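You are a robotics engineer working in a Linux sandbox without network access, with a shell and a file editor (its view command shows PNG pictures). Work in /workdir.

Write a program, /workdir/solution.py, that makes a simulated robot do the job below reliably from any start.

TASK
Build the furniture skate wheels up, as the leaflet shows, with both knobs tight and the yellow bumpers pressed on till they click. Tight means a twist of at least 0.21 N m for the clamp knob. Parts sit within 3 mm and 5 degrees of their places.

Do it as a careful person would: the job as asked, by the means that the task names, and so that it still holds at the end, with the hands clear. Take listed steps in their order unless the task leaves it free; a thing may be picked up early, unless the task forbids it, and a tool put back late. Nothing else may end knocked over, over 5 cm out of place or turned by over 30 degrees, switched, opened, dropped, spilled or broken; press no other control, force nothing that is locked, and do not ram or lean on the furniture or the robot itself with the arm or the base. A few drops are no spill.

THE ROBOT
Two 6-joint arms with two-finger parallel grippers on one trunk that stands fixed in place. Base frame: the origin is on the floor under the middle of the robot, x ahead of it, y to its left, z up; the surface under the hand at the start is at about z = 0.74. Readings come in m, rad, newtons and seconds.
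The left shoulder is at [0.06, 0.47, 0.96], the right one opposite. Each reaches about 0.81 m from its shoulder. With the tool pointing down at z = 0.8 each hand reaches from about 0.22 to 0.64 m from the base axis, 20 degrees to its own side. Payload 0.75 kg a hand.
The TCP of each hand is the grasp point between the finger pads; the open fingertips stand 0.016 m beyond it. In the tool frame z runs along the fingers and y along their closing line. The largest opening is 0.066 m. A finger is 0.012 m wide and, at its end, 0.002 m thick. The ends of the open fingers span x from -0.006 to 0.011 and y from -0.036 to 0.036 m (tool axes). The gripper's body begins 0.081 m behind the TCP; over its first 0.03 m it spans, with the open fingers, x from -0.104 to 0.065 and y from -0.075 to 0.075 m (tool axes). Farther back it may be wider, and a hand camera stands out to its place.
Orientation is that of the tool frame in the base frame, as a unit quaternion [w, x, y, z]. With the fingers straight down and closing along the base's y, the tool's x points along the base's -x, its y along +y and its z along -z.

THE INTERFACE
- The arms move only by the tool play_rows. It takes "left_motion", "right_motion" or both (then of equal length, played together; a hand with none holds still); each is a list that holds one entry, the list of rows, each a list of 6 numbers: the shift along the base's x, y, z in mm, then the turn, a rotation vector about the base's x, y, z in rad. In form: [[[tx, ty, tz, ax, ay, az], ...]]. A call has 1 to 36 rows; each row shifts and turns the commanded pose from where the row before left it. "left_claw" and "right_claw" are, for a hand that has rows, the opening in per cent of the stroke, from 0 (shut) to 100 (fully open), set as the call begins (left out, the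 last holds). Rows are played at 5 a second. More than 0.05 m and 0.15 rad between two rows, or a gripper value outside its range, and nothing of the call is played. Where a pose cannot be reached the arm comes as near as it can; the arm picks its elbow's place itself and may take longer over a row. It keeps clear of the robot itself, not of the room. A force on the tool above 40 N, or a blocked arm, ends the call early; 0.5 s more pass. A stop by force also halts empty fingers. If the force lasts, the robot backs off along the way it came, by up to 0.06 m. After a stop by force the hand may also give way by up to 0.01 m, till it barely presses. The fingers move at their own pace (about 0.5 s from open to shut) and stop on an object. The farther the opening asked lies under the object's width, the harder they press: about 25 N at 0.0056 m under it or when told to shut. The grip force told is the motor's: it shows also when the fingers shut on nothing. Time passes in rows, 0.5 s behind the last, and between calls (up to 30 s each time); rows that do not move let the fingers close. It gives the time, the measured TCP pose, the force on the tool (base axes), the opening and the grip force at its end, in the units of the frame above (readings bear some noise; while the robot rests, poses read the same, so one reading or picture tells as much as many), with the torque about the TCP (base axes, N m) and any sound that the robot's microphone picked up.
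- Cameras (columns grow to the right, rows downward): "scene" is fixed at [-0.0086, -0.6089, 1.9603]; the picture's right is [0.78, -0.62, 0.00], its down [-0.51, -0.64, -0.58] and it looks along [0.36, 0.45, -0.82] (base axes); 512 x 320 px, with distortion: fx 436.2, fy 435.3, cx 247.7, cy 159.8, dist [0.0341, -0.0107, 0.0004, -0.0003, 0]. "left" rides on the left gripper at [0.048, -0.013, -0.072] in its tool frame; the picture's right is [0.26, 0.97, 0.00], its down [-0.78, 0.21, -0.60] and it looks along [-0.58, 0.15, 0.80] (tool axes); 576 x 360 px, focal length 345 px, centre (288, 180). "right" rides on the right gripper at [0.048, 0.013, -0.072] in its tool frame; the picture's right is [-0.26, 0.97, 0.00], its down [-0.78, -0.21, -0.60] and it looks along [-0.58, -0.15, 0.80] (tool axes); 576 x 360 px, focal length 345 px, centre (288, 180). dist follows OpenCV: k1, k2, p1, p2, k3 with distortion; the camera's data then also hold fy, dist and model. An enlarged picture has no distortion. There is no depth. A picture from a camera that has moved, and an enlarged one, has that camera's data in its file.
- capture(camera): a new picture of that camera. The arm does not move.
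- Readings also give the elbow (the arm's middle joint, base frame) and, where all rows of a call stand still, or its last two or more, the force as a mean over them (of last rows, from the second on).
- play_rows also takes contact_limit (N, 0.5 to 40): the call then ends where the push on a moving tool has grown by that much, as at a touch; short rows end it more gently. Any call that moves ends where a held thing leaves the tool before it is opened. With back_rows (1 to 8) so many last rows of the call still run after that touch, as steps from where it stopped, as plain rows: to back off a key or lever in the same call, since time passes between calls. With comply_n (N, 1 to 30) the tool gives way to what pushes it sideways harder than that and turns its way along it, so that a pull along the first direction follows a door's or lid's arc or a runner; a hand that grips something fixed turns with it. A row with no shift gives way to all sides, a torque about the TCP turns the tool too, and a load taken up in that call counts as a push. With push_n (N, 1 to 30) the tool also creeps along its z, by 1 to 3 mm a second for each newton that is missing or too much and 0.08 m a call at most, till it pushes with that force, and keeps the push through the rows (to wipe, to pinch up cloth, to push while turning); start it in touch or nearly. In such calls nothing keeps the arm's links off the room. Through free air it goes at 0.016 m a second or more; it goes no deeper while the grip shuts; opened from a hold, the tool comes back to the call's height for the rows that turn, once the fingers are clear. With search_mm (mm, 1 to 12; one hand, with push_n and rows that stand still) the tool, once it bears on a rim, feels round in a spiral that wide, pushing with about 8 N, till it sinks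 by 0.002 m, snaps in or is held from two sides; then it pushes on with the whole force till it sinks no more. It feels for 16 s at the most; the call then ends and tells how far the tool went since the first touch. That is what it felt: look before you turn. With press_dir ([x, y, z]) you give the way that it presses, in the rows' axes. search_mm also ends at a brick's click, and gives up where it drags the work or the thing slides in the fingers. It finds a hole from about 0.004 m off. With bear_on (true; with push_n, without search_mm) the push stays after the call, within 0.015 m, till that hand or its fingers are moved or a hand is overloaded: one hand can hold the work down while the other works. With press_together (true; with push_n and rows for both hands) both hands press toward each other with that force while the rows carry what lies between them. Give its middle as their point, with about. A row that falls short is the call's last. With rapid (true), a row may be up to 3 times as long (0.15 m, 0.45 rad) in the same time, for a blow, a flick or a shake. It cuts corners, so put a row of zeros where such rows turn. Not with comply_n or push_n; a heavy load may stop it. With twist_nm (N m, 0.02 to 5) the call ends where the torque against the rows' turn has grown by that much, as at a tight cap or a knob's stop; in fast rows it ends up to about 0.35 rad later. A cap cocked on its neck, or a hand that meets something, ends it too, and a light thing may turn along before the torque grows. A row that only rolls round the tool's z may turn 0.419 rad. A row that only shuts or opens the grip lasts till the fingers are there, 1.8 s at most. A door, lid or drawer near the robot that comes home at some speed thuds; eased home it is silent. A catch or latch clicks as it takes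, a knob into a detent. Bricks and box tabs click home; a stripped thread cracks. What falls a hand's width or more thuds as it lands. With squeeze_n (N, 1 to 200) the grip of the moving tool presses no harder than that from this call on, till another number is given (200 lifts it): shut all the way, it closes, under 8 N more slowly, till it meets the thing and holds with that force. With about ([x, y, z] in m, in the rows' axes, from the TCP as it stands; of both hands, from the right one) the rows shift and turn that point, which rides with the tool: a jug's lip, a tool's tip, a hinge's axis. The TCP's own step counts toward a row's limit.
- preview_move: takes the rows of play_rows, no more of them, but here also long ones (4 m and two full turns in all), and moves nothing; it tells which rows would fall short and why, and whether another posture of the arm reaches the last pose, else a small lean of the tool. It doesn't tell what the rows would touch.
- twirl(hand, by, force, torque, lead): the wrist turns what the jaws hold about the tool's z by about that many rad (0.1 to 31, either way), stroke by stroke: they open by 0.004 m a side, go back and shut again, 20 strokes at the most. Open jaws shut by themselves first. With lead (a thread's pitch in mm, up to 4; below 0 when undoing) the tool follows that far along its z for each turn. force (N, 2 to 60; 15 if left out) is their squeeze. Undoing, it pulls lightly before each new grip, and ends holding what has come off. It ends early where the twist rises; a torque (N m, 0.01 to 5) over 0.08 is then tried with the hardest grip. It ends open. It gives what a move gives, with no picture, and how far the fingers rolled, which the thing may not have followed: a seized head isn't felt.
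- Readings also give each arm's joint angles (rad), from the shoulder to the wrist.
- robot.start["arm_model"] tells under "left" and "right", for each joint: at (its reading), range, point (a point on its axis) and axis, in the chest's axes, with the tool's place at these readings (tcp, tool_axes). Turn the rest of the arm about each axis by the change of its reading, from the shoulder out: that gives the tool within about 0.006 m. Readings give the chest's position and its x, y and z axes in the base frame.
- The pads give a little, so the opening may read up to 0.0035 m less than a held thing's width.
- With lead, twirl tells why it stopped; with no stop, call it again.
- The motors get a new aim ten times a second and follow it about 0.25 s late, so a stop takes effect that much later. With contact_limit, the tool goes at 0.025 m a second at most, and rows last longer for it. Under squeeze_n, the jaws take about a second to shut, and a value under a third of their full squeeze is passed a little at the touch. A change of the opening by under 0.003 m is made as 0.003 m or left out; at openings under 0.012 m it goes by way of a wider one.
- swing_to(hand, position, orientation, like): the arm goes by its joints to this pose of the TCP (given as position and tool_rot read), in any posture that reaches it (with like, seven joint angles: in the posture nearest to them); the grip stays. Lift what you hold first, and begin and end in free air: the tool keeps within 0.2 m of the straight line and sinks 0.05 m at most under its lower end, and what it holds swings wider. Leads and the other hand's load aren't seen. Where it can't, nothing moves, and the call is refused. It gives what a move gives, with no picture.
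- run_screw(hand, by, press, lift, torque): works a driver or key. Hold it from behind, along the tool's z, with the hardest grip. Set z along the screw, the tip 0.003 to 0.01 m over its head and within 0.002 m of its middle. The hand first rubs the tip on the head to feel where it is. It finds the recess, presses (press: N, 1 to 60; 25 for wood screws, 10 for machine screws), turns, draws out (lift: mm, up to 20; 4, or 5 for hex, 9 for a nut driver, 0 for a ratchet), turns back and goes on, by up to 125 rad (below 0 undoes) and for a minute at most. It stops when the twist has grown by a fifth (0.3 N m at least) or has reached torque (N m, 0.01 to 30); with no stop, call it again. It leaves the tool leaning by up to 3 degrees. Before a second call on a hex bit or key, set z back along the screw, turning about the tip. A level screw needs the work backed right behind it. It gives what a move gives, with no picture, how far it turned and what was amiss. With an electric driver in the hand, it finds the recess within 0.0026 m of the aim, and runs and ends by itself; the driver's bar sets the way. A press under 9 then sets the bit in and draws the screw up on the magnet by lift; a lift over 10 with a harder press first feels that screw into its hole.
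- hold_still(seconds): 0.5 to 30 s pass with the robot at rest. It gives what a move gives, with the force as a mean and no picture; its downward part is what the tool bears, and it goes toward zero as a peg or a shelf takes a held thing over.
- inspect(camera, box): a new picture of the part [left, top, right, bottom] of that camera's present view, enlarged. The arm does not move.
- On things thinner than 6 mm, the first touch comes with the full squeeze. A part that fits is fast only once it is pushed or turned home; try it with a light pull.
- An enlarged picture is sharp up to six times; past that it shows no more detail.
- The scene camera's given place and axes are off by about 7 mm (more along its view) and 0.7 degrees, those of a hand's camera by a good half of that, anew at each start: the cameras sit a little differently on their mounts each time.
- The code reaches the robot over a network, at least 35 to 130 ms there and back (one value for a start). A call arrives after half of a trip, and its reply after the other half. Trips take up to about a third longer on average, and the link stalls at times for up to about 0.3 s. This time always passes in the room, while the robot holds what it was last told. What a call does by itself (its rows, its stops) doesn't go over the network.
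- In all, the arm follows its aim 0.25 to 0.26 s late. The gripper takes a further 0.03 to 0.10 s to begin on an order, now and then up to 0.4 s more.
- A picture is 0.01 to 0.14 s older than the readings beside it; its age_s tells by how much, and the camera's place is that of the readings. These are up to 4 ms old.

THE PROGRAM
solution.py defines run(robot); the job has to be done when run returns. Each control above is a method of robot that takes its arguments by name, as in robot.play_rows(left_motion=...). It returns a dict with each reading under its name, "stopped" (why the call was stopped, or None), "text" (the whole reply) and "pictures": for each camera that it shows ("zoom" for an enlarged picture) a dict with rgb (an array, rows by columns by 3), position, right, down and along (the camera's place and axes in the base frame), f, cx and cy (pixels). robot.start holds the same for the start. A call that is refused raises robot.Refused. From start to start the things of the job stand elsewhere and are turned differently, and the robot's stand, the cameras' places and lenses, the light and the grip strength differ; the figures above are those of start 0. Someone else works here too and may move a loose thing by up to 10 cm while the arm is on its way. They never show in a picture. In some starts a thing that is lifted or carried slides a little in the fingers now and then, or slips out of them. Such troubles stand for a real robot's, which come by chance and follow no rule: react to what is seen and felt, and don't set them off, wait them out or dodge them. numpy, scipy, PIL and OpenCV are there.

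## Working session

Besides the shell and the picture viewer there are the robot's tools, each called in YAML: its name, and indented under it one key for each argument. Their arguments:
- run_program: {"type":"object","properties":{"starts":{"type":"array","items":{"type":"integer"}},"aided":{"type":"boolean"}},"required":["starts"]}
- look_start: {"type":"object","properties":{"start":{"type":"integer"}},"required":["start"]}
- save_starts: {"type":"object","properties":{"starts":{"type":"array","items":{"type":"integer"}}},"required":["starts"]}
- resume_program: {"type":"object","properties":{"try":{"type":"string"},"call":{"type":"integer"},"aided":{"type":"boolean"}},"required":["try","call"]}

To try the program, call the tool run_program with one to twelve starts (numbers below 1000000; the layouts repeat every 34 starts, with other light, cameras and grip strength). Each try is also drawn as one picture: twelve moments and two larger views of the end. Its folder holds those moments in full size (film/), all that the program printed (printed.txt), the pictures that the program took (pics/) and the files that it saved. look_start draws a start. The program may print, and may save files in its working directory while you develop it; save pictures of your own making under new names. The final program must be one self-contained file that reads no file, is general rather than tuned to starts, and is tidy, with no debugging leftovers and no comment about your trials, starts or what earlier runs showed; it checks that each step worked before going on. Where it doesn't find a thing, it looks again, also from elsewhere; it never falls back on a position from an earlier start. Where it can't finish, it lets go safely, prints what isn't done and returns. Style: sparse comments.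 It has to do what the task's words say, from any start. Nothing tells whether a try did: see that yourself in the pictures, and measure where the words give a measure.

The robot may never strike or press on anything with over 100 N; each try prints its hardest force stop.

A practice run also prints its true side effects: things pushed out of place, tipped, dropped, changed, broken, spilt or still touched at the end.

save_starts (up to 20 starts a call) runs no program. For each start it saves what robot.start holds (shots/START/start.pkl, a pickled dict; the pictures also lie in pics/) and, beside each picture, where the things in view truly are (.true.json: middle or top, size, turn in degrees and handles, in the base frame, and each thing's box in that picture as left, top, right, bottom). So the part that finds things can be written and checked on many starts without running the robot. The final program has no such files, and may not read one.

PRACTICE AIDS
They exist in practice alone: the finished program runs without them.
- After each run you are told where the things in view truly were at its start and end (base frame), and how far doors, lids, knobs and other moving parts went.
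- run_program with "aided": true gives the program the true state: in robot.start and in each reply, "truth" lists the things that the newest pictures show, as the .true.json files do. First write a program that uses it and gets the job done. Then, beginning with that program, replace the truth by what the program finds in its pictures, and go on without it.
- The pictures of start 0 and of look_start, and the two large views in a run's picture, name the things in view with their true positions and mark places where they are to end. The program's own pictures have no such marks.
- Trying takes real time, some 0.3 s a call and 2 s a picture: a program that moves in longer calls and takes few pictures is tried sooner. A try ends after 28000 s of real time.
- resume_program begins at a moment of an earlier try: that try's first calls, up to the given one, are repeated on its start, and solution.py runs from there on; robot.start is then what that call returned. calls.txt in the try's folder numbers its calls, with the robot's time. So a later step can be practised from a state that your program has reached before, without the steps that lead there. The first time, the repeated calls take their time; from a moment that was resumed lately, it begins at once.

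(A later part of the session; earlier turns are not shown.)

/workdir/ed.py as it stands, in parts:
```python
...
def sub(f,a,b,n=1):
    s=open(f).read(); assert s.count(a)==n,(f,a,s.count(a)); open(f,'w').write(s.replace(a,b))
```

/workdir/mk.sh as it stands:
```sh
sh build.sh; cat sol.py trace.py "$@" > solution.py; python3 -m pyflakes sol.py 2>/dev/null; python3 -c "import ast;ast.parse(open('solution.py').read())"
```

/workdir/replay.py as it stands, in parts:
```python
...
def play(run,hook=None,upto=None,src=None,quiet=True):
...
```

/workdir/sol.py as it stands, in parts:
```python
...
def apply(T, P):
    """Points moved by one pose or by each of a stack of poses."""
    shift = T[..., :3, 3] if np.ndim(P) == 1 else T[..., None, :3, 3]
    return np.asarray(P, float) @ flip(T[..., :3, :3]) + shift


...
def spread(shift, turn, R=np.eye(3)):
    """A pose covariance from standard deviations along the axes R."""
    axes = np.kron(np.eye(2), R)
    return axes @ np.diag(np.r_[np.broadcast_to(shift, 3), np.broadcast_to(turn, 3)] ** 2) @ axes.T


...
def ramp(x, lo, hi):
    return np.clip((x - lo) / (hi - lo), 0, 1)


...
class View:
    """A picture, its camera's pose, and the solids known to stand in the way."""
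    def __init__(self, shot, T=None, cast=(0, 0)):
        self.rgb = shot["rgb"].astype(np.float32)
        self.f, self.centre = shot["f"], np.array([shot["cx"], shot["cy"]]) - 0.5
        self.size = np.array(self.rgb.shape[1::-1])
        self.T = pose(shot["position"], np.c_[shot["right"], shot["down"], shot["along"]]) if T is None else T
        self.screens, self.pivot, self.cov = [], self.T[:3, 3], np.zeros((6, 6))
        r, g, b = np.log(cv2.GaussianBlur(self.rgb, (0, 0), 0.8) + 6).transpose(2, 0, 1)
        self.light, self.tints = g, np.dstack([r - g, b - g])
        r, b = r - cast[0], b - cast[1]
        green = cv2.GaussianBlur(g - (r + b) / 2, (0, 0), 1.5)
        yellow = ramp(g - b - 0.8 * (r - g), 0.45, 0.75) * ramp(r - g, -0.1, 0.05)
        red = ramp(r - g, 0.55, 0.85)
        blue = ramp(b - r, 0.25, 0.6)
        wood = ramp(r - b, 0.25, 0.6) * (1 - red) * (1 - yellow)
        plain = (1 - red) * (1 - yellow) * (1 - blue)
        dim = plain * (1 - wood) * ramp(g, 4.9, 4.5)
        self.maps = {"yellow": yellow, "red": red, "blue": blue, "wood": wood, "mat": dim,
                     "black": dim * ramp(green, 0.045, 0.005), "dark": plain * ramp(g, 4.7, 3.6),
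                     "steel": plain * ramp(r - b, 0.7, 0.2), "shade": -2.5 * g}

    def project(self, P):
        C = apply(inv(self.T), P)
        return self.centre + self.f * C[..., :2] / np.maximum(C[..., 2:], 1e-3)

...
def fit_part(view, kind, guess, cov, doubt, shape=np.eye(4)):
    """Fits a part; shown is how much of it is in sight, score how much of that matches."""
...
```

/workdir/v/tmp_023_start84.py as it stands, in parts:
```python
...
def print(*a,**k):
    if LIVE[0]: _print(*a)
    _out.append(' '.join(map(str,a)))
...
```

View /workdir/v/m.png

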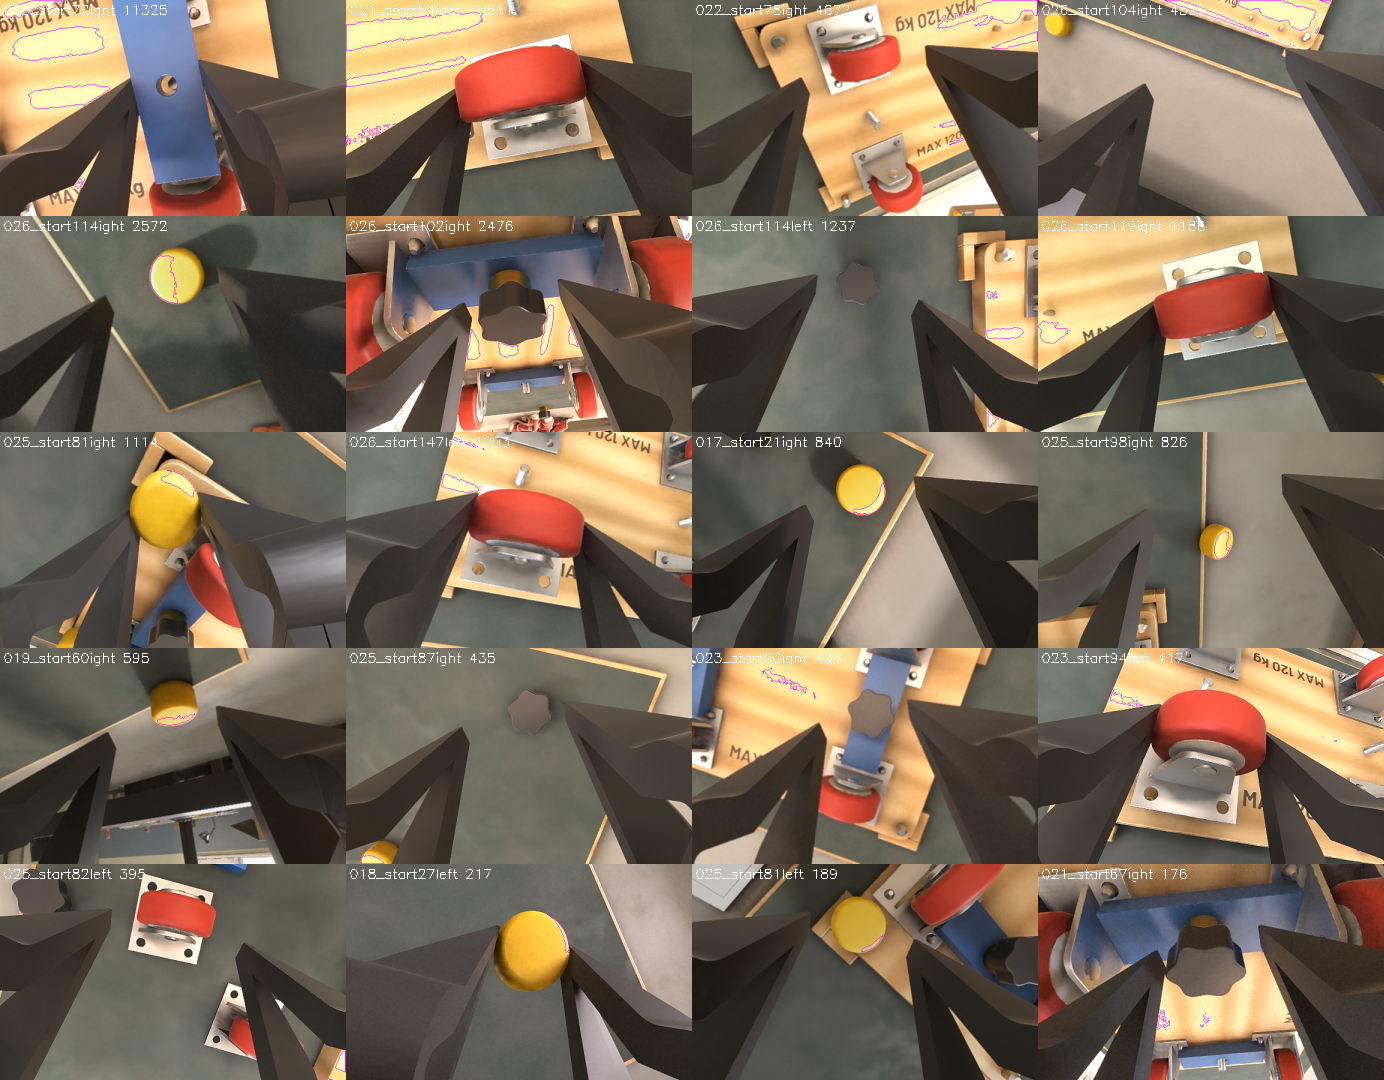

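```bash
cd /workdir; cp -r src src_old8; cp sol.py sol_old8.py; cat ed.py; python3 - <<'E'
from ed import *
sub(C,'''        red = ramp(r - g, 0.55, 0.85)
''','''        glare = ramp(g, 5.15, 5.3) * ramp(g - b - 4 * np.maximum(r - g, 0), 0.12, 0.25)
        yellow = np.maximum(yellow, glare * cv2.dilate(ramp(yellow, 0.2, 0.4), np.ones((25, 25), np.uint8)))
        red = ramp(r - g, 0.55, 0.85)
''',1)
E
sh mk.sh; python3 t18.py
cat > t21.py <<'E'
"""old and new score of every bumper/knob fit that the glare touches"""
import replay,sys,numpy as np,sol,glob
for run in sys.argv[1:]:
    def hook(m,i,what,*a):
        if what in('refit','found','held'):
            kind,view,fit=a
            if kind.name not in('bumper','clamp knob'): return
            shot=dict(rgb=view.rgb,f=view.f,cx=view.centre[0]+.5,cy=view.centre[1]+.5)
            v=sol.View(shot,view.T,last[0]); 
            d=abs(v.maps['yellow']-view.maps['yellow'])
            u,w=view.project(m.apply(fit.T,kind.middle)).astype(int)
            if d[max(w-70,0):w+70,max(u-70,0):u+70].sum()<30: return
            v.screens,v.cov,v.pivot=view.screens,view.cov,view.pivot
            cov=m.spread(2*m.MM,2*m.DEG)
            o,n=(m.fit_part(x,kind,fit.T,cov,4*m.MM) for x in(view,v))
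            print(run[4:],i,what,kind.name,'%.2f: %.2f -> %.2f'%(fit.score,o.score,n.score),np.round((n.T-o.T)[:3,3]*1000,1),file=sys.stderr)
        if what=='look': last[0]=a[0].cast.copy()
    last=[None]
    replay.play(run,hook)
E
(python3 t21.py 026_start114 025_start98 026_start102 2>&1 | tail -50) & (python3 t21.py 025_start81 026_start104 022_start78 2>&1 | tail -50); wait
```

```text
K='src/d_kin.py'; F='src/e_find.py'; J='src/f_job.py'; C='src/c_vision.py'; A='src/a_base.py'; B='src/b_models.py'
def sub(f,a,b,n=1):
    s=open(f).read(); assert s.count(a)==n,(f,a,s.count(a)); open(f,'w').write(s.replace(a,b))
862 0.8896040380850738 [-0.02 -0.01]
874 0.96875 [-0.02 -0.01]
910 0.9540245251157617 [-0.02 -0.01]
[[95, 87, 73], [94, 86, 75], [95, 85, 73], [94, 83, 68], [93, 82, 63], [102, 92, 61], [139, 132, 83], [187, 184, 124], [215, 217, 156], [218, 225, 170], [219, 228, 177], [215, 227, 176], [217, 228, 176], [217, 228, 172], [212, 221, 160], [216, 223, 155], [220, 222, 146], [217, 219, 133], [216, 214, 122], [217, 210, 113], [219, 209, 107], [218, 206, 105], [219, 209, 106], [221, 209, 105], [216, 205, 100]]
921 0.8845956795792597 [-0.02 -0.01]
start81 8 found bumper 0.95: 0.95 -> 1.00 [-0.2  0.1  0.4]
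start81 17 found bumper 1.00: 1.00 -> 0.99 [-0.1 -0.1  0.3]
start81 42 found bumper 0.73: 0.73 -> 0.94 [-0.   0.  -0.1]
start81 84 found bumper 0.99: 0.99 -> 0.99 [0. 0. 0.]
start81 84 found bumper 0.76: 0.76 -> 1.00 [-0.  -0.  -0.1]
start81 302 found clamp knob 0.40: 0.52 -> 0.52 [0. 0. 0.]
start81 553 refit bumper 0.69: 0.68 -> 1.00 [-0.   0.   0.1]
start81 553 found bumper 0.69: 0.68 -> 1.00 [-0.   0.   0.1]
start81 576 refit bumper 0.87: 0.87 -> 1.00 [ 0. -0. -0.]
start81 585 held bumper 0.98: 0.55 -> 0.55 [0. 0. 0.]
start81 588 held bumper 0.82: 0.84 -> 0.84 [ 0.  0. -0.]
start81 605 refit bumper 0.78: 0.77 -> 0.94 [-0.1 -0.1  1.1]
start81 608 refit bumper 0.86: 0.85 -> 0.94 [-0.1 -0.   0.2]
start81 614 held bumper 0.98: 0.53 -> 0.53 [0. 0. 0.]
start81 629 refit bumper 0.83: 0.83 -> 1.00 [-0.  -0.   0.1]
start81 637 held bumper 0.86: 0.59 -> 0.65 [ 0.4 -0.2 -0.4]
start81 640 held bumper 0.83: 0.62 -> 0.63 [ 0.4 -0.2 -0.5]
start81 652 refit bumper 0.87: 0.87 -> 0.99 [-0.1  0.1  0.1]
start104 17 found bumper 1.00: 1.00 -> 1.00 [-0.  0.  0.]
start104 40 found bumper 0.57: 0.56 -> 0.56 [ 0. -0.  0.]
start104 57 found bumper 1.00: 1.00 -> 1.00 [0. 0. 0.]
start104 604 refit bumper 1.00: 1.00 -> 1.00 [0. 0. 0.]
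start104 612 held bumper 0.98: 0.72 -> 0.72 [0. 0. 0.]
start104 615 held bumper 0.98: 0.98 -> 0.94 [ 0.  0. -0.]
start104 627 refit bumper 0.99: 0.99 -> 0.99 [0. 0. 0.]
start104 680 refit bumper 0.96: 0.96 -> 0.93 [ 0. -0. -0.]
start78 168 found bumper 1.00: 1.00 -> 1.00 [0. 0. 0.]
start78 606 held bumper 0.94: 0.63 -> 0.63 [0. 0. 0.]
start114 874 found bumper 0.67: 0.66 -> 0.97 [-0.1  0.   0.2]
start114 878 found clamp knob 0.22: 0.24 -> 0.24 [0. 0. 0.]
start114 878 found clamp knob 0.26: 0.26 -> 0.26 [0. 0. 0.]
start114 878 found bumper 0.92: 0.94 -> 1.00 [-0.3  0.1  0.1]
start114 887 refit bumper 0.79: 0.79 -> 0.94 [-0.  -0.1  0.3]
start114 887 found bumper 0.85: 0.84 -> 0.98 [-0.  -0.  -0.1]
start114 908 refit bumper 0.94: 0.94 -> 0.96 [-0. -0.  0.]
start114 910 refit bumper 0.59: 0.60 -> 0.95 [-0.3  0.   0.5]
start114 910 found bumper 0.59: 0.60 -> 0.94 [-0.3  0.   0.5]
start114 913 found clamp knob 0.36: 0.35 -> 0.35 [0. 0. 0.]
start114 913 found bumper 0.79: 0.68 -> 1.00 [ 0.4 -0.1 -0.4]
start114 921 refit bumper 0.58: 0.58 -> 0.87 [0.  0.  0.5]
start114 921 found bumper 0.24: 0.25 -> 0.25 [0.  0.1 0. ]
start114 925 found clamp knob 0.50: 0.50 -> 0.50 [0. 0. 0.]
start114 925 found bumper 0.76: 0.66 -> 0.98 [-0.2  0.1  0.1]
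start114 933 refit bumper 0.71: 0.71 -> 0.94 [ 0.2 -0.1  0.1]
start114 933 found bumper 0.70: 0.69 -> 0.97 [-0.1  0.   0.4]
start114 942 held bumper 0.91: 0.65 -> 0.68 [ 0.1 -0.  -0.1]
start114 953 refit bumper 0.79: 0.72 -> 0.88 [ 0.3 -0.2  0.2]
start114 995 refit bumper 0.91: 0.91 -> 0.91 [0. 0. 0.]
start114 1005 held bumper 0.99: 0.62 -> 0.62 [-0. -0. -0.]
start114 1008 held bumper 0.99: 0.71 -> 0.72 [-0. -0. -0.]
start114 1020 refit bumper 0.92: 0.90 -> 0.90 [ 0.  -0.   0.3]
start98 8 found bumper 0.97: 0.97 -> 0.97 [ 0. -0.  0.]
start98 17 found clamp knob 0.36: 0.39 -> 0.39 [0. 0. 0.]
start98 17 found bumper 0.61: 0.63 -> 0.67 [-0.3  0.2  0.2]
start98 25 found bumper 0.40: 0.40 -> 0.41 [-0. -0.  0.]
start98 855 refit bumper 0.97: 0.97 -> 1.00 [-0. -0. -0.]
start98 900 refit bumper 0.95: 0.95 -> 0.96 [ 0.  0. -0.]
start98 903 found bumper 0.91: 1.00 -> 1.00 [0. 0. 0.]
start98 943 found clamp knob 0.39: 0.39 -> 0.39 [0. 0. 0.]
start98 943 found bumper 0.57: 0.59 -> 0.51 [-0.2  0.2  0.1]
start98 951 refit bumper 0.96: 0.96 -> 0.96 [0. 0. 0.]
start98 951 found clamp knob 0.18: 0.18 -> 0.18 [0. 0. 0.]
start98 951 found clamp knob 0.34: 0.34 -> 0.34 [0. 0. 0.]
start98 971 refit bumper 0.98: 0.98 -> 0.99 [ 0. -0. -0.]
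start102 17 found bumper 1.00: 1.00 -> 1.00 [-0. -0.  0.]
start102 17 found bumper 1.00: 1.00 -> 1.00 [-0. -0. -0.]
start102 19 found bumper 1.00: 1.00 -> 1.00 [0.  0.  0.1]
start102 21 found bumper 1.00: 1.00 -> 1.00 [0. 0. 0.]
start102 25 found bumper 1.00: 1.00 -> 1.00 [-0.1  0.   0.1]
start102 25 found bumper 1.00: 1.00 -> 1.00 [0. 0. 0.]
start102 29 found bumper 1.00: 1.00 -> 1.00 [-0.  0. -0.]
start102 600 refit bumper 0.90: 0.90 -> 0.91 [ 0.  0. -0.]
start102 603 refit bumper 0.78: 0.78 -> 1.00 [-0.   0.   0.1]
start102 617 held bumper 0.92: 0.81 -> 0.81 [0. 0. 0.]
start102 632 refit bumper 0.98: 0.98 -> 1.00 [ 0. -0. -0.]
start102 638 held bumper 0.98: 0.63 -> 0.65 [ 0. -0. -0.]
start102 641 held bumper 0.96: 0.77 -> 0.77 [0. 0. 0.]
start102 654 refit bumper 0.87: 0.87 -> 0.90 [ 0. -0. -0.]
```

```bash
cd /workdir; n=$(grep -n "did not close" runs/026_start119/trace.txt | cut -d: -f1); sed -n "$((n-12)),$((n+22))p" runs/026_start119/trace.txt | cut -c1-180; for s in 133 101; do echo == $s; grep -E "snap|refit bumper|press" runs/026_start$s/trace.txt | cut -c1-150| tail -24; done
```

```text
686 1144.8   step [0.7 -0.8 1.4] asked -2.6
687 1146.6   press 12 
688 !  ['heard: snap']
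688 1148.4   press 18 snap
692 1153.4 look left share 0.75 n 352 x [0.9 1.0 -0.4 -0.3 0.4 -0.2] sd [0.1 0.2 0.2 0.1 0.1 0.1]
692 1153.4   refit bumper sc 0.91 n 61 shown 1.00 at [86.5 137.2 0.1] yaw 61 lean 0.4 x [-1.0 0.4 0.1 0.3 -0.0 1.0]
692 1153.4 PLAN bumper [-87.0 137.0 0.0] left cost 0.3 from [-37.0 433.0 -21.0]  lean 15 q [  -8   32  104  -21   38 -109] -> lean 15 q [ -40   48   67  -16   61 -104]
694 1156.9 look left share 0.98 n 57 x [-0.3 0.1 0.2 0.0 0.1 0.1] sd [1.3 0.6 1.3 0.4 0.4 0.1]
694 1156.9   refit bumper sc 1.00 n 64 shown 1.00 at [-37.0 433.1 -20.9] yaw 2 lean 0.8 x [-0.1 0.0 0.2 0.4 -0.6 1.1]
694 1156.9   face 0.9803716334802867 0.9974293
695 1159.2   eased miss [-0.4 -0.4 -13.3 0.3 0.5 0.0] F [-3.7, 2.0, 20.7] M [-0.24, 0.72, -0.28] w 53.6 tq -0.18
697 1161.2   width 0.0
bumper: the fingers did not close on it
703 1175.3 look left share 0.93 n 211 x [-1.0 -0.4 0.1 -0.0 -0.1 0.0] sd [1.1 0.5 0.5 0.1 0.2 0.1]
703 1175.3   found bumper sc 0.99 n 33 shown 1.00 at [-39.0 418.8 -20.9] yaw -0 lean 0.2 x [-1.1 0.0 0.1 0.1 -0.1 -0.2]
705 1177.3 look left share 0.96 n 91 x [-0.2 -0.2 0.1 -0.1 0.1 0.1] sd [1.2 0.9 1.3 0.4 0.3 0.1]
707 1181.6 look left share 0.92 n 206 x [0.1 -0.5 0.6 -0.0 -0.1 0.1] sd [0.4 0.2 0.9 0.1 0.2 0.1]
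709 1185.4 look left share 0.98 n 96 x [0.7 -0.1 0.0 -0.0 -0.3 -0.2] sd [0.9 1.0 1.0 0.4 0.2 0.2]
709 1185.4 STUDY bumper 3 rank 0.98 n 141 at [-39.0 418.9 -21.1] yaw -95 lean 1.7 afloat -0.5 []
709 1185.4   face 0.9787529296702085 0.99515736
709 1185.4   face 0.7463731417229234 0.9977375
709 1185.4   face 0.777098001015015 1.0044346
709 1185.4 PLAN bumper [-87.0 137.0 0.0] left cost 0.4 from [-39.0 418.9 -21.1]  lean 14 q [ -13   30  107   -8   30 -148] -> lean 15 q [ -44   43   77   -6   46 -157]
711 1190.6 look left share 0.91 n 67 x [-0.2 0.2 0.2 0.0 0.1 0.1] sd [1.2 0.4 1.2 0.2 0.4 0.1]
711 1190.6   refit bumper sc 0.97 n 65 shown 1.00 at [-38.8 418.7 -20.6] yaw -94 lean 0.4 x [0.2 0.1 0.4 -1.4 -0.4 1.2]
711 1190.6   face 0.9766856293960497 1.0011262
713 1193.3   eased miss [0.3 -0.1 0.5 0.0 -0.1 -0.1] F [2.4, -0.2, 4.2] M [0.05, 0.24, -0.08] w 52.6 tq -0.07
714 1194.9   width 0.0311
717 1199.4 look left share 0.91 n 216 x [-0.0 1.4 -0.5 0.4 0.2 -0.0] sd [0.2 0.2 0.4 0.2 0.1 0.1]
717 1199.4   held bumper sc 0.94 n 68 shown 0.87 at [-84.6 137.7 49.1] yaw -120 lean 1.0 x [0.2 -0.2 -0.5 -0.2 0.8 0.1]
720 1202.8 look left share 0.90 n 170 x [0.0 1.3 -0.3 0.4 0.1 -0.1] sd [0.2 0.1 0.3 0.2 0.1 0.1]
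720 1202.8   held bumper sc 1.00 n 72 shown 0.95 at [-87.8 139.5 24.3] yaw -120 lean 0.4 x [0.2 -0.1 0.5 0.1 0.2 0.3]
720 1202.8   part off [0.8 -2.5 0.2 0.1 -0.4 0.0]
721 1204.1   step [0.6 0.4 -15.4] asked 17.3
722 1205.2   step [1.1 0.3 -12.9] asked 13.3
== 133
555 980.0   refit bumper sc 1.00 n 61 shown 1.00 at [-123.8 249.3 -20.7] yaw 1 lean 0.2 x [0.1 1.1 0.3 -0.1 -0.0 0.5]
583 1012.4   press 12 
584 1014.2   press 18 
589 1021.7   refit bumper sc 0.93 n 62 shown 1.00 at [86.9 137.1 -0.5] yaw 16 lean 0.6 x [-2.9 3.0 2.1 1.8 0.5 0.9]
597 1031.9   press 12 
598 !  ['heard: snap']
598 1033.7   press 18 snap
602 1039.1   refit bumper sc 0.97 n 56 shown 1.00 at [87.2 136.7 -1.1] yaw 17 lean 0.1 x [0.3 -0.3 -0.6 -0.5 -0.1 0.8]
604 1042.7   refit bumper sc 1.00 n 59 shown 1.00 at [-113.0 411.2 -20.9] yaw 1 lean 0.3 x [-0.3 0.1 0.0 -0.3 -0.1 1.1]
621 1063.3   press 12 
622 !  ['heard: snap']
622 1065.1   press 18 snap
626 1069.7   refit bumper sc 0.90 n 57 shown 1.00 at [-86.9 137.2 -0.5] yaw -41 lean 0.5 x [-0.5 -0.2 -0.5 0.4 -0.3 3.6]
629 1079.5   refit bumper sc 1.00 n 64 shown 1.00 at [-67.3 -366.3 -21.0] yaw -0 lean 0.2 x [0.0 -0.1 -0.1 0.1 0.1 -0.4]
669 1123.3   press 12 
670 1125.0   press 18 
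671 !  ['heard: snap']
671 1126.8   press 24 snap
675 1131.7   refit bumper sc 1.00 n 64 shown 1.00 at [86.2 -137.1 -1.0] yaw 18 lean 1.8 x [-1.6 -2.3 1.4 0.8 0.1 1.1]
677 1134.2   refit bumper sc 0.99 n 64 shown 1.00 at [-105.3 -225.7 -20.5] yaw -0 lean 0.5 x [-0.2 -0.4 0.4 -0.3 0.2 -0.1]
693 1152.7   press 12 
694 !  ['heard: snap']
694 1154.4   press 18 snap
698 1159.2   refit bumper sc 0.97 n 63 shown 1.00 at [-87.9 -138.2 -1.5] yaw 14 lean 2.4 x [-0.5 -0.5 -0.8 -2.0 1.7 -1.2]
== 101
555 983.5   refit bumper sc 1.00 n 61 shown 1.00 at [-189.2 258.4 -36.2] yaw -5 lean 1.4 x [0.1 1.3 -1.1 -0.6 0.8 1.8]
574 1006.5   press 12 
575 !  ['heard: snap']
575 1008.3   press 18 snap
579 1013.0   refit bumper sc 0.92 n 61 shown 1.00 at [87.1 137.0 -0.6] yaw 20 lean 0.5 x [-0.5 0.8 -0.6 -0.5 0.0 3.4]
581 1016.4   refit bumper sc 1.00 n 63 shown 1.00 at [-73.1 410.2 -20.7] yaw -3 lean 0.3 x [-0.3 0.1 0.3 -0.1 -0.1 -1.6]
598 !  ['heard: snap']
598 1036.0   press 12 snap
602 1040.7   refit bumper sc 0.93 n 60 shown 1.00 at [-86.8 137.8 0.6] yaw -42 lean 2.7 x [-0.3 0.6 -0.6 1.7 0.3 2.1]
605 1049.7   refit bumper sc 1.00 n 66 shown 1.00 at [-105.0 -225.3 -21.2] yaw 0 lean 0.3 x [0.2 -0.3 0.2 -0.2 -0.3 0.5]
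644 1091.8   press 12 
645 1093.5   press 18 
646 1095.3   press 24 
651 1101.8   refit bumper sc 0.98 n 63 shown 1.00 at [86.7 -136.8 0.5] yaw -1 lean 0.7 x [-2.1 -2.1 0.8 -0.6 -0.1 0.7]
659 1111.4   press 12 
660 !  ['heard: snap']
660 1113.2   press 18 snap
664 1117.8   refit bumper sc 0.88 n 53 shown 1.00 at [86.9 -136.8 0.0] yaw 0 lean 0.4 x [0.1 0.1 0.0 -0.3 -0.2 0.9]
666 1120.7   refit bumper sc 1.00 n 62 shown 1.00 at [-100.1 -359.2 -20.6] yaw -0 lean 0.5 x [-0.1 -0.2 0.5 -0.2 0.2 -0.8]
682 !  ['heard: snap']
682 1139.7   press 12 snap
686 1144.3   refit bumper sc 0.86 n 58 shown 1.00 at [-87.4 -137.2 -0.7] yaw 31 lean 0.5 x [0.0 0.1 -0.7 0.2 0.4 2.4]
```

```bash
cd /workdir; cat exp_board.py | head -40; cat src/a_base.py
```

```text
def experiment(robot):
    job = Job(robot); job.begin()
    arm = job.arms[0]; job.use(arm)
    T = aim(np.array([-0.175, 0.10, 0]), 0, 25 * DEG)
    T = raised(T, TABLE_Z + 4 * MM - apply(T, gripper(0))[:, 2].min())
    arm.travel(raised(T, 50 * MM), **arm.claw(0))
    job.look(arm); arm.descend(raised(T, 5 * MM)); arm.ease(T)
    for k in range(14):
        stopped = arm.send([pose((4 * MM, 0, 0)) @ arm.command], True)
        note("eased", arm, T)
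        if stopped: break
    arm.line(arm.tool() @ BACK_OFF, touching=True)
    job.clear_away()
    for l in _out[-18:]: _print(l[:120])
"""Builds the furniture skate: castors, keeper bars, clamp knobs, corner bumpers."""
import copy

import cv2
import numpy as np
from scipy import ndimage
from scipy.spatial import ConvexHull
from scipy.spatial.transform import Rotation

MM = 0.001
DEG = np.pi / 180
UP = np.array([0.0, 0.0, 1.0])
HANDS = ("left", "right")


class Setback(Exception):
    """A step did not work; it may be tried again."""


class Astray(Setback):
    """An arm has not got where it was sent."""


class NoWay(Setback):
    """No grasp serves, as things lie now."""


# ---------------------------------------------------------------- geometry

def norm(v):
    return np.linalg.norm(v, axis=-1)


def unit(v):
    return v / norm(v)[..., None]


def exp(w):
    return Rotation.from_rotvec(w).as_matrix()


def log(R):
    return Rotation.from_matrix(R).as_rotvec()


def flip(R):
    return np.swapaxes(R, -1, -2)


def rot(axis, a):
    i, j = (axis + 1) % 3, (axis + 2) % 3
    R = np.zeros(np.shape(a) + (3, 3))
    R[..., axis, axis] = 1
    R[..., i, i] = R[..., j, j] = np.cos(a)
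    R[..., j, i], R[..., i, j] = np.sin(a), -np.sin(a)
    return R


def pose(p=(0, 0, 0), R=np.eye(3)):
    T = np.zeros(np.broadcast_shapes(np.shape(p)[:-1], np.shape(R)[:-2]) + (4, 4))
    T[..., :3, :3], T[..., :3, 3], T[..., 3, 3] = R, p, 1
    return T


def inv(T):
    return np.linalg.inv(T)


def apply(T, P):
    """Points moved by one pose or by each of a stack of poses."""
    shift = T[..., :3, 3] if np.ndim(P) == 1 else T[..., None, :3, 3]
    return np.asarray(P, float) @ flip(T[..., :3, :3]) + shift


def about(R, centre):
    return pose(centre - R @ centre, R)


def twist(x, centre):
    """The motion that turns by x[3:] about centre and shifts by x[:3]."""
    return pose(x[:3]) @ about(exp(x[3:]), centre)


def gap(A, B):
    """Shift and turn from pose A to pose B."""
    return np.concatenate([B[..., :3, 3] - A[..., :3, 3], log(B[..., :3, :3] @ flip(A[..., :3, :3]))], -1)


def nudged(T, d):
    return pose(T[..., :3, 3] + d[..., :3], exp(d[..., 3:]) @ T[..., :3, :3])


def between(A, B, n):
    return nudged(A, np.outer(np.linspace(0, 1, n + 1), gap(A, B)))


def raised(T, dz):
    return pose(np.multiply.outer(dz, UP)) @ T


def wrap(a, period=2 * np.pi):
    return (a + period / 2) % period - period / 2


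def yaw_of(T):
    return np.arctan2(T[1, 0] - T[0, 1], T[0, 0] + T[1, 1])


def lean_of(T):
    return np.arccos(np.clip(T[2, 2], -1, 1))


def spread(shift, turn, R=np.eye(3)):
    """A pose covariance from standard deviations along the axes R."""
    axes = np.kron(np.eye(2), R)
    return axes @ np.diag(np.r_[np.broadcast_to(shift, 3), np.broadcast_to(turn, 3)] ** 2) @ axes.T


def lever(arm):
    """Carries a shift and turn over to a point that lies arm farther on."""
    L = np.eye(6)
    L[:3, 3:] = np.cross(np.eye(3), arm).T
    return L


def grid(*axes):
    return np.stack(np.meshgrid(*axes, indexing="ij"), -1).reshape(-1, len(axes))


def ramp(x, lo, hi):
    return np.clip((x - lo) / (hi - lo), 0, 1)
```

```bash
cd /workdir; cat src/b_models.py src/d_kin.py
```

```text
# ---------------------------------------------------------------- shapes

class Solid:
    """A convex piece of one material, with sample points along its edges."""

    def __init__(self, points, stuff, step=1.5 * MM, creases=False, traced=True, where=None, warp=None):
        hull = ConvexHull(points)
        _, first, face = np.unique(hull.equations.round(5), axis=0, return_index=True, return_inverse=True)
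        self.planes, self.corners = hull.equations[first], hull.points[hull.vertices]
        self.stuff, self.creases, self.traced = stuff, creases, traced
        self.middle = (self.corners.max(0) + self.corners.min(0)) / 2
        self.radius = np.linalg.norm(self.corners - self.middle, axis=1).max()
        self.bulky = hull.volume > 30 * MM ** 3
        face, samples, faces = face.ravel(), [], []
        for i, (tri, others) in enumerate(zip(hull.simplices, hull.neighbors)):
            for k, j in enumerate(others):
                if face[i] < face[j]:
                    a, b = hull.points[np.delete(tri, k)]
                    ends = np.linspace(a, b, max(1, round(np.linalg.norm(b - a) / step)) + 1)
                    samples.append(np.stack([ends[:-1], ends[1:]], 1))
                    faces += [(face[i], face[j])] * (len(ends) - 1)
        samples, faces = np.vstack(samples), np.array(faces)
        if where:
            keep = where(samples.mean(1))
            samples, faces = samples[keep], faces[keep]
        self.normals = self.planes[faces, :3]
        self.levels = self.planes[faces, 3]
        if warp:
            samples, self.corners = warp(samples), warp(self.corners)
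        self.core = (self.corners[::3] * 3 + self.middle) / 4
        self.points, self.along = samples.mean(1), samples[:, 1] - samples[:, 0]
        self.outward = unit(self.normals.sum(1))
        self.sharp = (self.normals[:, 0] * self.normals[:, 1]).sum(1) < 0.3

    def moved(self, T):
        other, R = copy.copy(self), T[:3, :3].T
        other.corners, other.points, other.middle = (apply(T, P) for P in (self.corners, self.points, self.middle))
        other.along, other.outward, other.normals = self.along @ R, self.outward @ R, self.normals @ R
        other.planes, other.levels = self.planes @ inv(T), self.levels - other.normals @ T[:3, 3]
        return other

    def blocks(self, eye, P):
        """Which of the sight lines from eye to the points P pass through this solid."""
        d = P - eye
        rate = d @ self.planes[:, :3].T
        t = -(self.planes[:, :3] @ eye + self.planes[:, 3]) / np.where(rate == 0, 1e-12, rate)
        enter = np.maximum(np.where(rate < 0, t, -np.inf).max(1), 0)
        return enter < np.minimum(np.where(rate >= 0, t, np.inf).min(1), 1)


def box(x, y, z):
    return grid(x, y, z) * MM


def lathe(profile, at=(0, 0), sides=32):
    """Points of an upright body of revolution from (radius, height) pairs in mm."""
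    a = np.arange(sides) * 2 * np.pi / sides
    grow = 1 + (np.pi / sides) ** 2 / 3
    return np.vstack([np.c_[at[0] + r * grow * np.cos(a), at[1] + r * grow * np.sin(a), 0 * a + z]
                      for r, z in profile]) * MM


def rounded(x, y, r, z):
    return np.vstack([lathe([(r, z[0]), (r, z[1])], at, 16) for at in grid((r - x, x - r), (r - y, y - r))])


def disc(at, r, z, stuff="", sides=16):
    return Solid(lathe([(r, z - 0.1), (r, z)], at, sides), stuff)


def post(at, r, neck, tip, top, sides):
    body = lathe([(r, 0), (r, neck), (tip, top - 0.1)], at, sides)
    return [Solid(body, "shade", where=lambda P: P[:, 2] < (top - 0.3) * MM), disc(at, tip, top, "steel", sides)]


def about_axle(profile, sides=40):
    return lathe(profile, sides=sides)[:, ::-1] + (0, 0, AXLE)


def lobed(P, depth=0.1):
    swell = 1 + depth * (1 + np.cos(6 * np.arctan2(P[..., 1:2], P[..., :1])))
    return np.concatenate([P[..., :2] * swell, P[..., 2:]], -1)


def fingers(width):
    """Both fingers in the tool's frame; only their ends are traced."""
    wedge = finger_wedge(16, -60) + (0, width / 2, 0)
    return [Solid(wedge * (1, s, 1), "dark", where=lambda P: P[:, 2] > -22 * MM) for s in (-1, 1)]


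# The deck's frame: origin in the middle of its top, x along its short side.
BOARD_Z, TABLE_Z = -21 * MM, -35 * MM
BOARD_HALF = np.array([154.5, 440]) * MM
STUDS = grid([0], (-85, 85))
CASTOR_SEATS = grid((-64, 64), (-85, 85))
HOLES = grid((-22, 22), (-20, 20))
PINS = (CASTOR_SEATS[:, None] + HOLES).reshape(-1, 2)
PEGS = grid((-87, 87), (-137, 137))
AXLE, CLEAR = 34 * MM, 72 * MM

JIG = [Solid(box((sx * a, sx * 110.85), (sy * b, sy * 160.7), (-21, -10.8)), "wood", 2 * MM,
             where=lambda P: (abs(P[:, :2]) > (0.11, 0.16)).any(1))
       for sx, sy in grid((-1, 1), (-1, 1)) for a, b in ((101, 121.5), (71.7, 151))]
BOARD = [Solid(box((-154.5, 154.5), (-440, 440), (-35, -21.1)), "wood", 50 * MM, traced=False),
         Solid(box((-150.6, 150.6), (-436, 436), (-21.1, -21)), "mat", 3 * MM)]
DECK = ([Solid(rounded(99.75, 149.7, 12, (-17.8, 0)), "wood", 2 * MM,
               where=lambda P: (abs(P[:, :2]) < (0.068, 0.118)).any(1))]
        + sum((post(at, 3, 4.9, 1.5, 8.1, 12) for at in PINS), [])
        + sum((post(at, 4.6, 10.2, 3.1, 12.5, 16) for at in PEGS), [])
        + sum((post(at, 3.85, 25.3, 3, 26.3, 16) for at in STUDS), []))
BENCH = DECK + BOARD + JIG

# A part's frame: origin in the middle of its underside, z up, x along the axle or the bar.
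CASTOR = ([Solid(about_axle([(22.4, -8.8), (24.1, -8.1), (24.85, -6.4), (24.85, 6.4), (24.1, 8.1), (22.4, 8.8)]), "red"),
           Solid(box((-30, 30), (-29, 29), (2, 2.1)), "")]
          + [disc(at, 3.35, 2.15) for at in HOLES]
          + [Solid(np.vstack([box((s * 11, s * 13.5), (-24, 24), [2]), box((s * 11, s * 13.5), (-11, 11), [43])]),
                   "", traced=False) for s in (-1, 1)]
          + [Solid(box((-29, 29), (-28, 28), (0, 1)), "", 50 * MM, traced=False)])
BAR = [Solid(box((-46, 46), (-16, 16), (0.2, 11.8)), "blue", creases=True), disc((0, 0), 4.6, 11.85)]
KNOB = [Solid(lathe([(13.2, 12.5), (13.2, 26)], sides=48), "black", creases=True, warp=lobed),
        Solid(lathe([(10.5, 0), (10.5, 12.5)]), "yellow")]
BUMPER = [Solid(lathe([(15.1, 0), (17.4, 2.3), (17.4, 16.8), (16.4, 19.1), (14.1, 20.1)]), "yellow")]

# What stands round the board: the leaflet, the wall, and odds and ends beyond both ends.
AROUND = [Solid(points, "", 1.0, traced=False) for points in (
    np.vstack([box((165, 300), (-180, 180), [-35]), box((260, 300), (-180, 180), [260])]),
    box((290, 330), (-900, 900), (-35, 500)),
    box((-300, 300), (540, 800), (-35, 20)), box((-300, 300), (-800, -540), (-35, 20)))]


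def surface(corners, step):
    """Points all over a box or wedge, given by its corners in the order of box()."""
    c = corners.reshape(2, 2, 2, 3)
    ticks = [np.linspace(0, 1, int(norm(np.diff(c, axis=k)).max() / step) + 2) for k in range(3)]
    u = grid(*ticks)
    u = u[((u == 0) | (u == 1)).any(1)]
    w = np.stack([1 - u, u], -1)
    return np.einsum("ni,nj,nk,ijkd->nd", w[:, 0], w[:, 1], w[:, 2], c)


def finger_wedge(far, near):
    """The corners of the part of a shut finger between two places along the tool's z."""
    end, root = box((-1.9, 8.1), (0, 1.8), [16]), box((-27.8, 24.2), (7.1, 33.8), [-60])
    return np.stack([end + (root - end) * (16 - z) / 76 for z in (far, near)], 1).reshape(-1, 3)


FINGER = np.vstack([surface(finger_wedge(16, -14), 6 * MM), surface(finger_wedge(-20, -62), 13 * MM)])
PALM = np.vstack([surface(box(*sides), 28 * MM) for sides in (
    ((-22, 22), (-75, 75), (-96, -72)), ((-30, 30), (-35, 35), (-230, -100)),
    ((42, 68), (-28, 28), (-95, -70)), ((-115, -60), (-25, 25), (-140, -100)))])


def gripper(width):
    finger = FINGER + (0, width / 2, 0)
    return np.vstack([finger, finger * (1, -1, 1), PALM])


# ---------------------------------------------------------------- arm

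STIFFNESS = np.array([43, 265, 227, 10.4, 37, 10.4])
PLAY = np.array([2, 15, 9, 4, 4.5, 4]) / 1000
NIMBLE = np.array([1, 0, 0, 0.4, 1, 0])
DOWNWARD = np.r_[-UP, 0, 0, 0]


class Chain:
    """The kinematics of one arm. With all joints at zero it points straight up."""

    def __init__(self, model, chest):
        real = [i for i, axis in enumerate(model["axis"]) if norm(np.array(axis)) > 0.5]
        T, points, signs = np.eye(4), [], []
        for i, k in zip(real, (2, 1, 1, 2, 1, 2)):
            point, axis = np.array(model["point"][i]), np.array(model["axis"][i])
            points.append(apply(T, point))
            signs.append(np.sign((T[:3, :3] @ axis)[k]))
            T = T @ about(exp(-model["at"][i] * unit(axis)), point)
        self.shoulder = points[1] + np.round(chest, 3)
        upper = (points[2] - points[1]) * (1, 0, 1)
        self.upper, self.kink = norm(upper), np.arctan2(upper[0], upper[2])
        self.fore = points[4][2] - points[2][2]
        self.hand = apply(T, model["tcp"])[2] - points[4][2]
        self.limits = np.sort(np.array(model["range"])[real] * np.array(signs)[:, None], axis=1)

    def frames(self, q):
        """The tool's pose, and a point on and the direction of each joint's axis."""
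        a, b, c, d, e, f = np.moveaxis(q, -1, 0)
        R1 = rot(2, a)
        R3 = R1 @ rot(1, b + c)
        R5 = R3 @ rot(2, d) @ rot(1, e)
        elbow = self.shoulder + (R1 @ rot(1, b + self.kink))[..., 2] * self.upper
        wrist = elbow + R3[..., 2] * self.fore
        points = [self.shoulder, self.shoulder, elbow, wrist, wrist, wrist]
        axes = [UP, R1[..., 1], R1[..., 1], R3[..., 2], R5[..., 1], R5[..., 2]]
        return pose(wrist + R5[..., 2] * self.hand, R5 @ rot(2, f)), points, axes

    def tool(self, q):
        return self.frames(q)[0]

    def wrist_ahead(self, q):
        reach = self.upper * np.sin(q[..., 1] + self.kink) + self.fore * np.sin(q[..., 1] + q[..., 2])
        return self.shoulder[0] + reach * np.cos(q[..., 0])

    def jacobian(self, q):
        T, points, axes = self.frames(q)
        return np.c_[np.cross(axes, T[:3, 3] - np.array(points)), axes].T

    def joints(self, T, least_bend=0.22):
        """The joint angles for a tool pose; beyond its reach the arm is stretched toward it."""
        w = T[..., :3, 3] - T[..., :3, 2] * self.hand - self.shoulder
        cosine = (norm(w) ** 2 - self.upper ** 2 - self.fore ** 2) / (2 * self.upper * self.fore)
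        bend = np.arccos(np.clip(cosine, -1, np.cos(least_bend)))
        waist = np.arctan2(w[..., 1], w[..., 0])
        slope = (np.arctan2(norm(w[..., :2]), w[..., 2])
                 - np.arctan2(self.fore * np.sin(bend), self.upper + self.fore * np.cos(bend)))
        M = flip(rot(2, waist) @ rot(1, slope + bend)) @ T[..., :3, :3]
        return np.stack([waist, slope - self.kink, bend + self.kink, np.arctan2(M[..., 1, 2], M[..., 0, 2]),
                         np.arccos(np.clip(M[..., 2, 2], -1, 1)), np.arctan2(M[..., 2, 1], -M[..., 2, 0])], -1)


def aim(p, heading, tilt):
    """A tool pose that leans by tilt toward heading, with the camera on its upper side."""
    return pose(p, rot(2, heading) @ rot(1, np.pi - tilt) @ rot(2, np.pi))


class Arm:
    """One arm with its hand and camera. Poses are true ones, in the deck's frame.

    The joints lag behind their aim by their friction, so the aim is led ahead by as much.
    The readings' errors are learnt from where the bench shows in the pictures."""

    def __init__(self, robot, side):
        self.robot, self.side, self.sign = robot, side, 1 if side == "left" else -1
        self.chain = Chain(robot.start["arm_model"][side], robot.start["chest position"])
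        self.bounds = self.chain.limits + (0.04, -0.04)
        self.bounds[2:5, 0] = -np.inf, -2.0, 0.2
        self.bounds[3, 1] = 2.0
        self.clicks, self.tried = [], []
        self.take(robot.start)
        plumb = pose(self.read[:3, 3], rot(1, np.pi))
        self.command = plumb if norm(gap(self.read, plumb)) < 4 * DEG else self.read
        self.offset, self.lead, self.lag_known = np.zeros(6), np.zeros(6), False
        self.base, self.zero, self.tip = np.eye(4), np.zeros(6), np.eye(4)
        self.cov = np.diag(np.r_[0.01, 0.015, 0.02, 0.04, 0.04, 0.05, [2 * MM] * 3, [0.01] * 3,
                                 0.02, 0.02, 0.006, 0.003, 0.003, 0.04] ** 2)
        self.mount = inv(self.read) @ View(robot.start["pictures"][side]).T
        self.cast, self.slip, self.held = np.zeros(2), np.eye(4), None

    # ---- where it is

    def take(self, reply):
        w, x, y, z = reply[self.side + "_tool_rot"]
        self.read = pose(reply[self.side + "_position"], Rotation.from_quat([x, y, z, w]).as_matrix())
        self.q = self.chain.joints(self.read, 0)
        self.width, self.bearing = reply[self.side + "_gripper_width"], reply[self.side + "_force"][2] > 18
        self.torque = (UP - self.read[:3, 2]) @ reply[self.side + "_wrist_torque"] / 2
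        if any(sound in str(reply.get("heard")) for sound in ("snap", "click")):
            self.clicks.append(self.tool()[:2, 3])
        return reply

    def tool(self, q=None):
        return self.slip @ self.base @ self.chain.tool((self.q if q is None else q) + self.zero) @ self.tip

    def joints(self, T):
        return self.chain.joints(inv(self.slip @ self.base) @ T @ inv(self.tip)) - self.zero

    def bend(self, q):
        return q[..., 2] + self.zero[2] - self.chain.kink

    def spare(self, q):
        """How far the joints are from the bounds that they are kept within, and the wrist from the trunk."""
        inside = np.minimum(q - self.bounds[:, 0], self.bounds[:, 1] - q).min(-1)
        return np.min([inside, self.bend(q) - 0.3, 5 * (self.chain.wrist_ahead(q) - 0.24)], 0)

    def retried(self, poses):
        """A cost for poses that are like those tried before."""
        return sum(0.7 * ramp(norm(norm((poses - T) * (1, 1, 1, 10))), 0.7, 0) for T in self.tried)

    def sensitivity(self):
        T, turn = self.tool(), np.kron(np.eye(2), self.base[:3, :3])
        return np.c_[turn @ self.chain.jacobian(self.q + self.zero), np.kron(np.eye(2), T[:3, :3]), lever(T[:3, 3])]

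    def doubt(self):
        B = self.sensitivity()
        return B @ self.cov @ B.T + spread(1.3 * MM, 0.009)

    def learn(self, T, cov):
        """Takes in the tool's pose as seen; what the model can't explain is kept as slip."""
        self.slip = np.eye(4)
        B, S = self.sensitivity(), self.doubt()
        gain = self.cov @ B.T @ inv(S)
        x = gain @ gap(self.tool(), T)
        self.cov = self.cov - gain @ (S - cov) @ gain.T
        self.zero, self.tip = self.zero + x[:6], self.tip @ twist(x[6:12], np.zeros(3))
        self.base = twist(x[12:], np.zeros(3)) @ self.base
        self.slip = T @ inv(self.tool())

    # ---- moving

    def send(self, goals, may_stop=False, **options):
        """Plays commanded poses as rows; tells whether they were stopped."""
        rows, last = [], self.command
        for goal in goals:
            row, last = gap(last, goal), goal
            n = int(max(norm(row[:3]) / 0.049, norm(row[3:]) / 0.148)) + 1
            rows += [row * (1000, 1000, 1000, 1, 1, 1) / n] * n
        for batch in np.array_split(np.array(rows), (len(rows) + 35) // 36):
            reply = self.take(self.robot.play_rows(**{self.side + "_motion": [batch.tolist()]}, **options))
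            if reply["stopped"]:
                self.lead, self.command, self.lag_known = np.zeros(6), self.read, False
                if may_stop:
                    return True
                raise Setback(reply["stopped"])
        self.command = last
        return False

    def claw(self, width):
        return {self.side + "_claw": float(np.clip(width / 0.066 * 100, 0, 100))}

    def grip(self, width, squeeze=200):
        self.send([self.command], True, squeeze_n=squeeze, **self.claw(width))
        return self.width

    def push(self, force):
        return self.send([self.command] * 6, True, push_n=force, press_dir=[0, 0, -1])

    def rest(self, seconds):
        self.take(self.robot.hold_still(seconds=seconds))

    def note_lag(self):
        due = self.chain.tool(self.q + self.lead * PLAY)
        self.offset, self.lag_known = gap(due, self.command), True
        if norm(self.offset[:3]) > 45 * MM or norm(self.offset[3:]) > 12 * DEG:
            self.command, self.offset = due, np.zeros(6)
            raise Astray("the %s arm did not get where it was sent" % self.side)

    def led(self, path, push):
        """The commands that take the joints on along a path while the hand pushes down with a force."""
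        goals = []
        for before, q in zip(path, path[1:]):
            self.lead = np.clip(self.lead + (q - before) / 0.002, -1, 1)
            give = push * DOWNWARD @ self.chain.jacobian(q) / STIFFNESS
            goals.append(nudged(self.chain.tool(q + self.lead * PLAY + give), self.offset))
        return goals

    def follow(self, path, touching=False, push=0, **options):
        """Plays joint positions; in free air, what is left of the lag is learnt."""
        stopped = self.send(self.led(np.vstack([self.q, path]), push), **options)
        if not (stopped or touching):
            self.note_lag()
        return stopped

    def trace(self, path, speed, **options):
        """Follows a dense joint path, eased at both ends; speed is in m per row."""
        tools = self.chain.tool(path)
        d = gap(tools[:-1], tools[1:])
        effort = np.max([norm(d[:, :3]) / speed, norm(d[:, 3:]) / 0.135, abs(np.diff(path, axis=0)).max(1) / 0.25], 0)
        s = np.r_[0, np.cumsum(effort + 1e-9)]
        for n in range(1, 400):
            pace = np.minimum(np.minimum((np.arange(n) + 1) / 1.7, (n - np.arange(n)) / 2.8), 1)
            if pace.sum() >= s[-1]:
                break
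        at = np.cumsum(pace) / pace.sum() * s[-1]
        return self.follow(np.stack([np.interp(at, s, q) for q in path.T], 1), **options)

    def bounded(self, path):
        return np.clip(path, *(self.bounds + (-0.03, 0.03)).T)

    def posture(self, poses):
        """The joint path through poses, from the present joint angles on."""
        return np.vstack([self.q, self.bounded(np.unwrap(np.vstack([self.q, self.joints(poses)]), axis=0)[1:])])

    def line(self, T, speed=20 * MM, **options):
        return self.trace(self.posture(between(self.tool(), T, 12)[1:]), speed, **options)

    def descend(self, T):
        """Comes down to T from a fixed height, so that the joints lag alike each time."""
        heights = np.array([40, 40, 31, 21, 13, 6, 2, 0]) * MM
        if self.tool()[2, 3] < T[2, 3] + 25 * MM:
            self.line(raised(self.tool(), T[2, 3] + 25 * MM - self.tool()[2, 3]), 12 * MM, touching=True)
        self.follow(self.posture(raised(T, heights))[1:])

    def steer(self, point, shift, touching=False):
        """Shifts a point of the hand a little; sideways this takes the waist and wrist alone, which lag least."""
        J, turn = self.chain.jacobian(self.q), self.base[:3, :3].T
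        moves = (lever(turn @ (point - self.tool()[:3, 3])) @ J)[:3]
        side, shift = moves[:2] * NIMBLE, turn @ shift
        dq = NIMBLE * (side.T @ np.linalg.solve(side @ side.T + 3e-4 * np.eye(2), shift[:2]))
        if abs(dq[0]) > 0.0005:
            dq[0], self.lead[0] = dq[0] + (np.sign(dq[0]) - self.lead[0]) * PLAY[0], np.sign(dq[0])
        goal = nudged(raised(self.command, shift[2] - moves[2] @ dq), J @ dq)
        self.send(between(self.command, goal, 2)[1:])
        if not touching:
            self.note_lag()

    def ease(self, T, within=1.3 * MM):
        """Steers down to T from just above it, or until the hand bears on something."""
        for n in range(8):
            miss = gap(self.tool(), T)[:3]
            if self.bearing or (norm(miss[:2]) < within and miss[2] > -within) or (n > 3 and miss[2] > -5 * MM):
                break
            self.steer(self.tool()[:3, 3], np.r_[0.8 * miss[:2], np.clip(miss[2], -6 * MM, 0)], True)
        note("eased", self, T)

    def route(self, T):
        """The joint path up, over everything on the bench, and down to T."""
        cloud = gripper(self.width)
        if self.held:
            cloud = np.vstack([cloud, apply(self.held.grip, self.held.kind.corners)])

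        def lifted(poses):
            return raised(poses, np.maximum(CLEAR - apply(poses, cloud)[..., 2].min(-1), 0))

        up = self.posture(between(self.tool(), lifted(self.tool()), 6))
        down = np.unwrap(self.bounded(self.joints(between(T, lifted(T), 6))), axis=0)[::-1]
        across = np.linspace(up[-1], down[0], 40)
        across = across + wrap(self.joints(lifted(self.tool(across))) - across)
        return np.vstack([up, self.bounded(across), down])

    def travel(self, T, **options):
        self.slip = np.eye(4)
        try:
            self.trace(self.route(T), 38 * MM, **options)
        except Astray:
            self.trace(self.route(T), 38 * MM, **options)

    # ---- its camera

    def overview(self, p, height):
        """A pose from which the camera looks down on p."""
        to = p[:2] - apply(self.base, self.chain.shoulder)[:2]
        poses = aim(np.r_[p[:2], height - 0.085], np.arctan2(to[1], to[0]) + self.sign * 0.4, 35 * DEG)
        poses = pose(np.outer(np.arange(30) * -0.01, np.r_[unit(to), 0])) @ poses
        return poses[np.argmax(self.spare(self.joints(poses)) > 0.02)]

    def viewpoints(self, p):
        """Poses within reach from which the camera looks at p, and the directions it looks from."""
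        slant, bearing, roll = grid((10, 25, 40, 50), np.arange(0, 360, 30), np.arange(0, 360, 30)).T * DEG
        cameras = pose(p, rot(2, bearing) @ rot(1, np.pi - slant) @ rot(2, roll)) @ pose(UP * -0.21)
        poses = cameras @ inv(self.mount)
        q, lowest = self.joints(poses), apply(poses, gripper(0.066))[..., 2].min(1)
        fine = (self.spare(q) > 0.05) & (self.bend(q) > 0.65) & (lowest > CLEAR - 5 * MM)
        return poses[fine], -cameras[fine, :3, 2]

    def shoot(self):
        return self.robot.capture(camera=self.side)["pictures"][self.side]

    def view(self, shot):
        self.slip = np.eye(4)
        view = View(shot, self.tool() @ self.mount, self.cast)
        view.screens = [(fingers(self.width + 0.5 * MM), self.tool())]
        return view

    def calibrate(self, shots):
        """Finds the camera's true place on the hand from the fingers in some pictures."""
        views, pair = [View(shot, self.mount) for shot in shots], fingers(self.width)
        starts = grid((-4, 0, 4), (-4, 0, 4), np.arange(-15, 16, 5)) * MM @ self.mount[:3, :3].T
        fit = max((Fit(views, pair, np.eye(4), spread(5 * MM, 0.004), self.mount[:3, 3], (14, 8, 5, 3), np.r_[d, 0, 0, 0])
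                   for d in starts), key=lambda f: f.count)
        if fit.share > 0.4:
            self.mount = inv(fit.T) @ self.mount
        note("mount", self.side, fit.share, fit.x * 1000)
```

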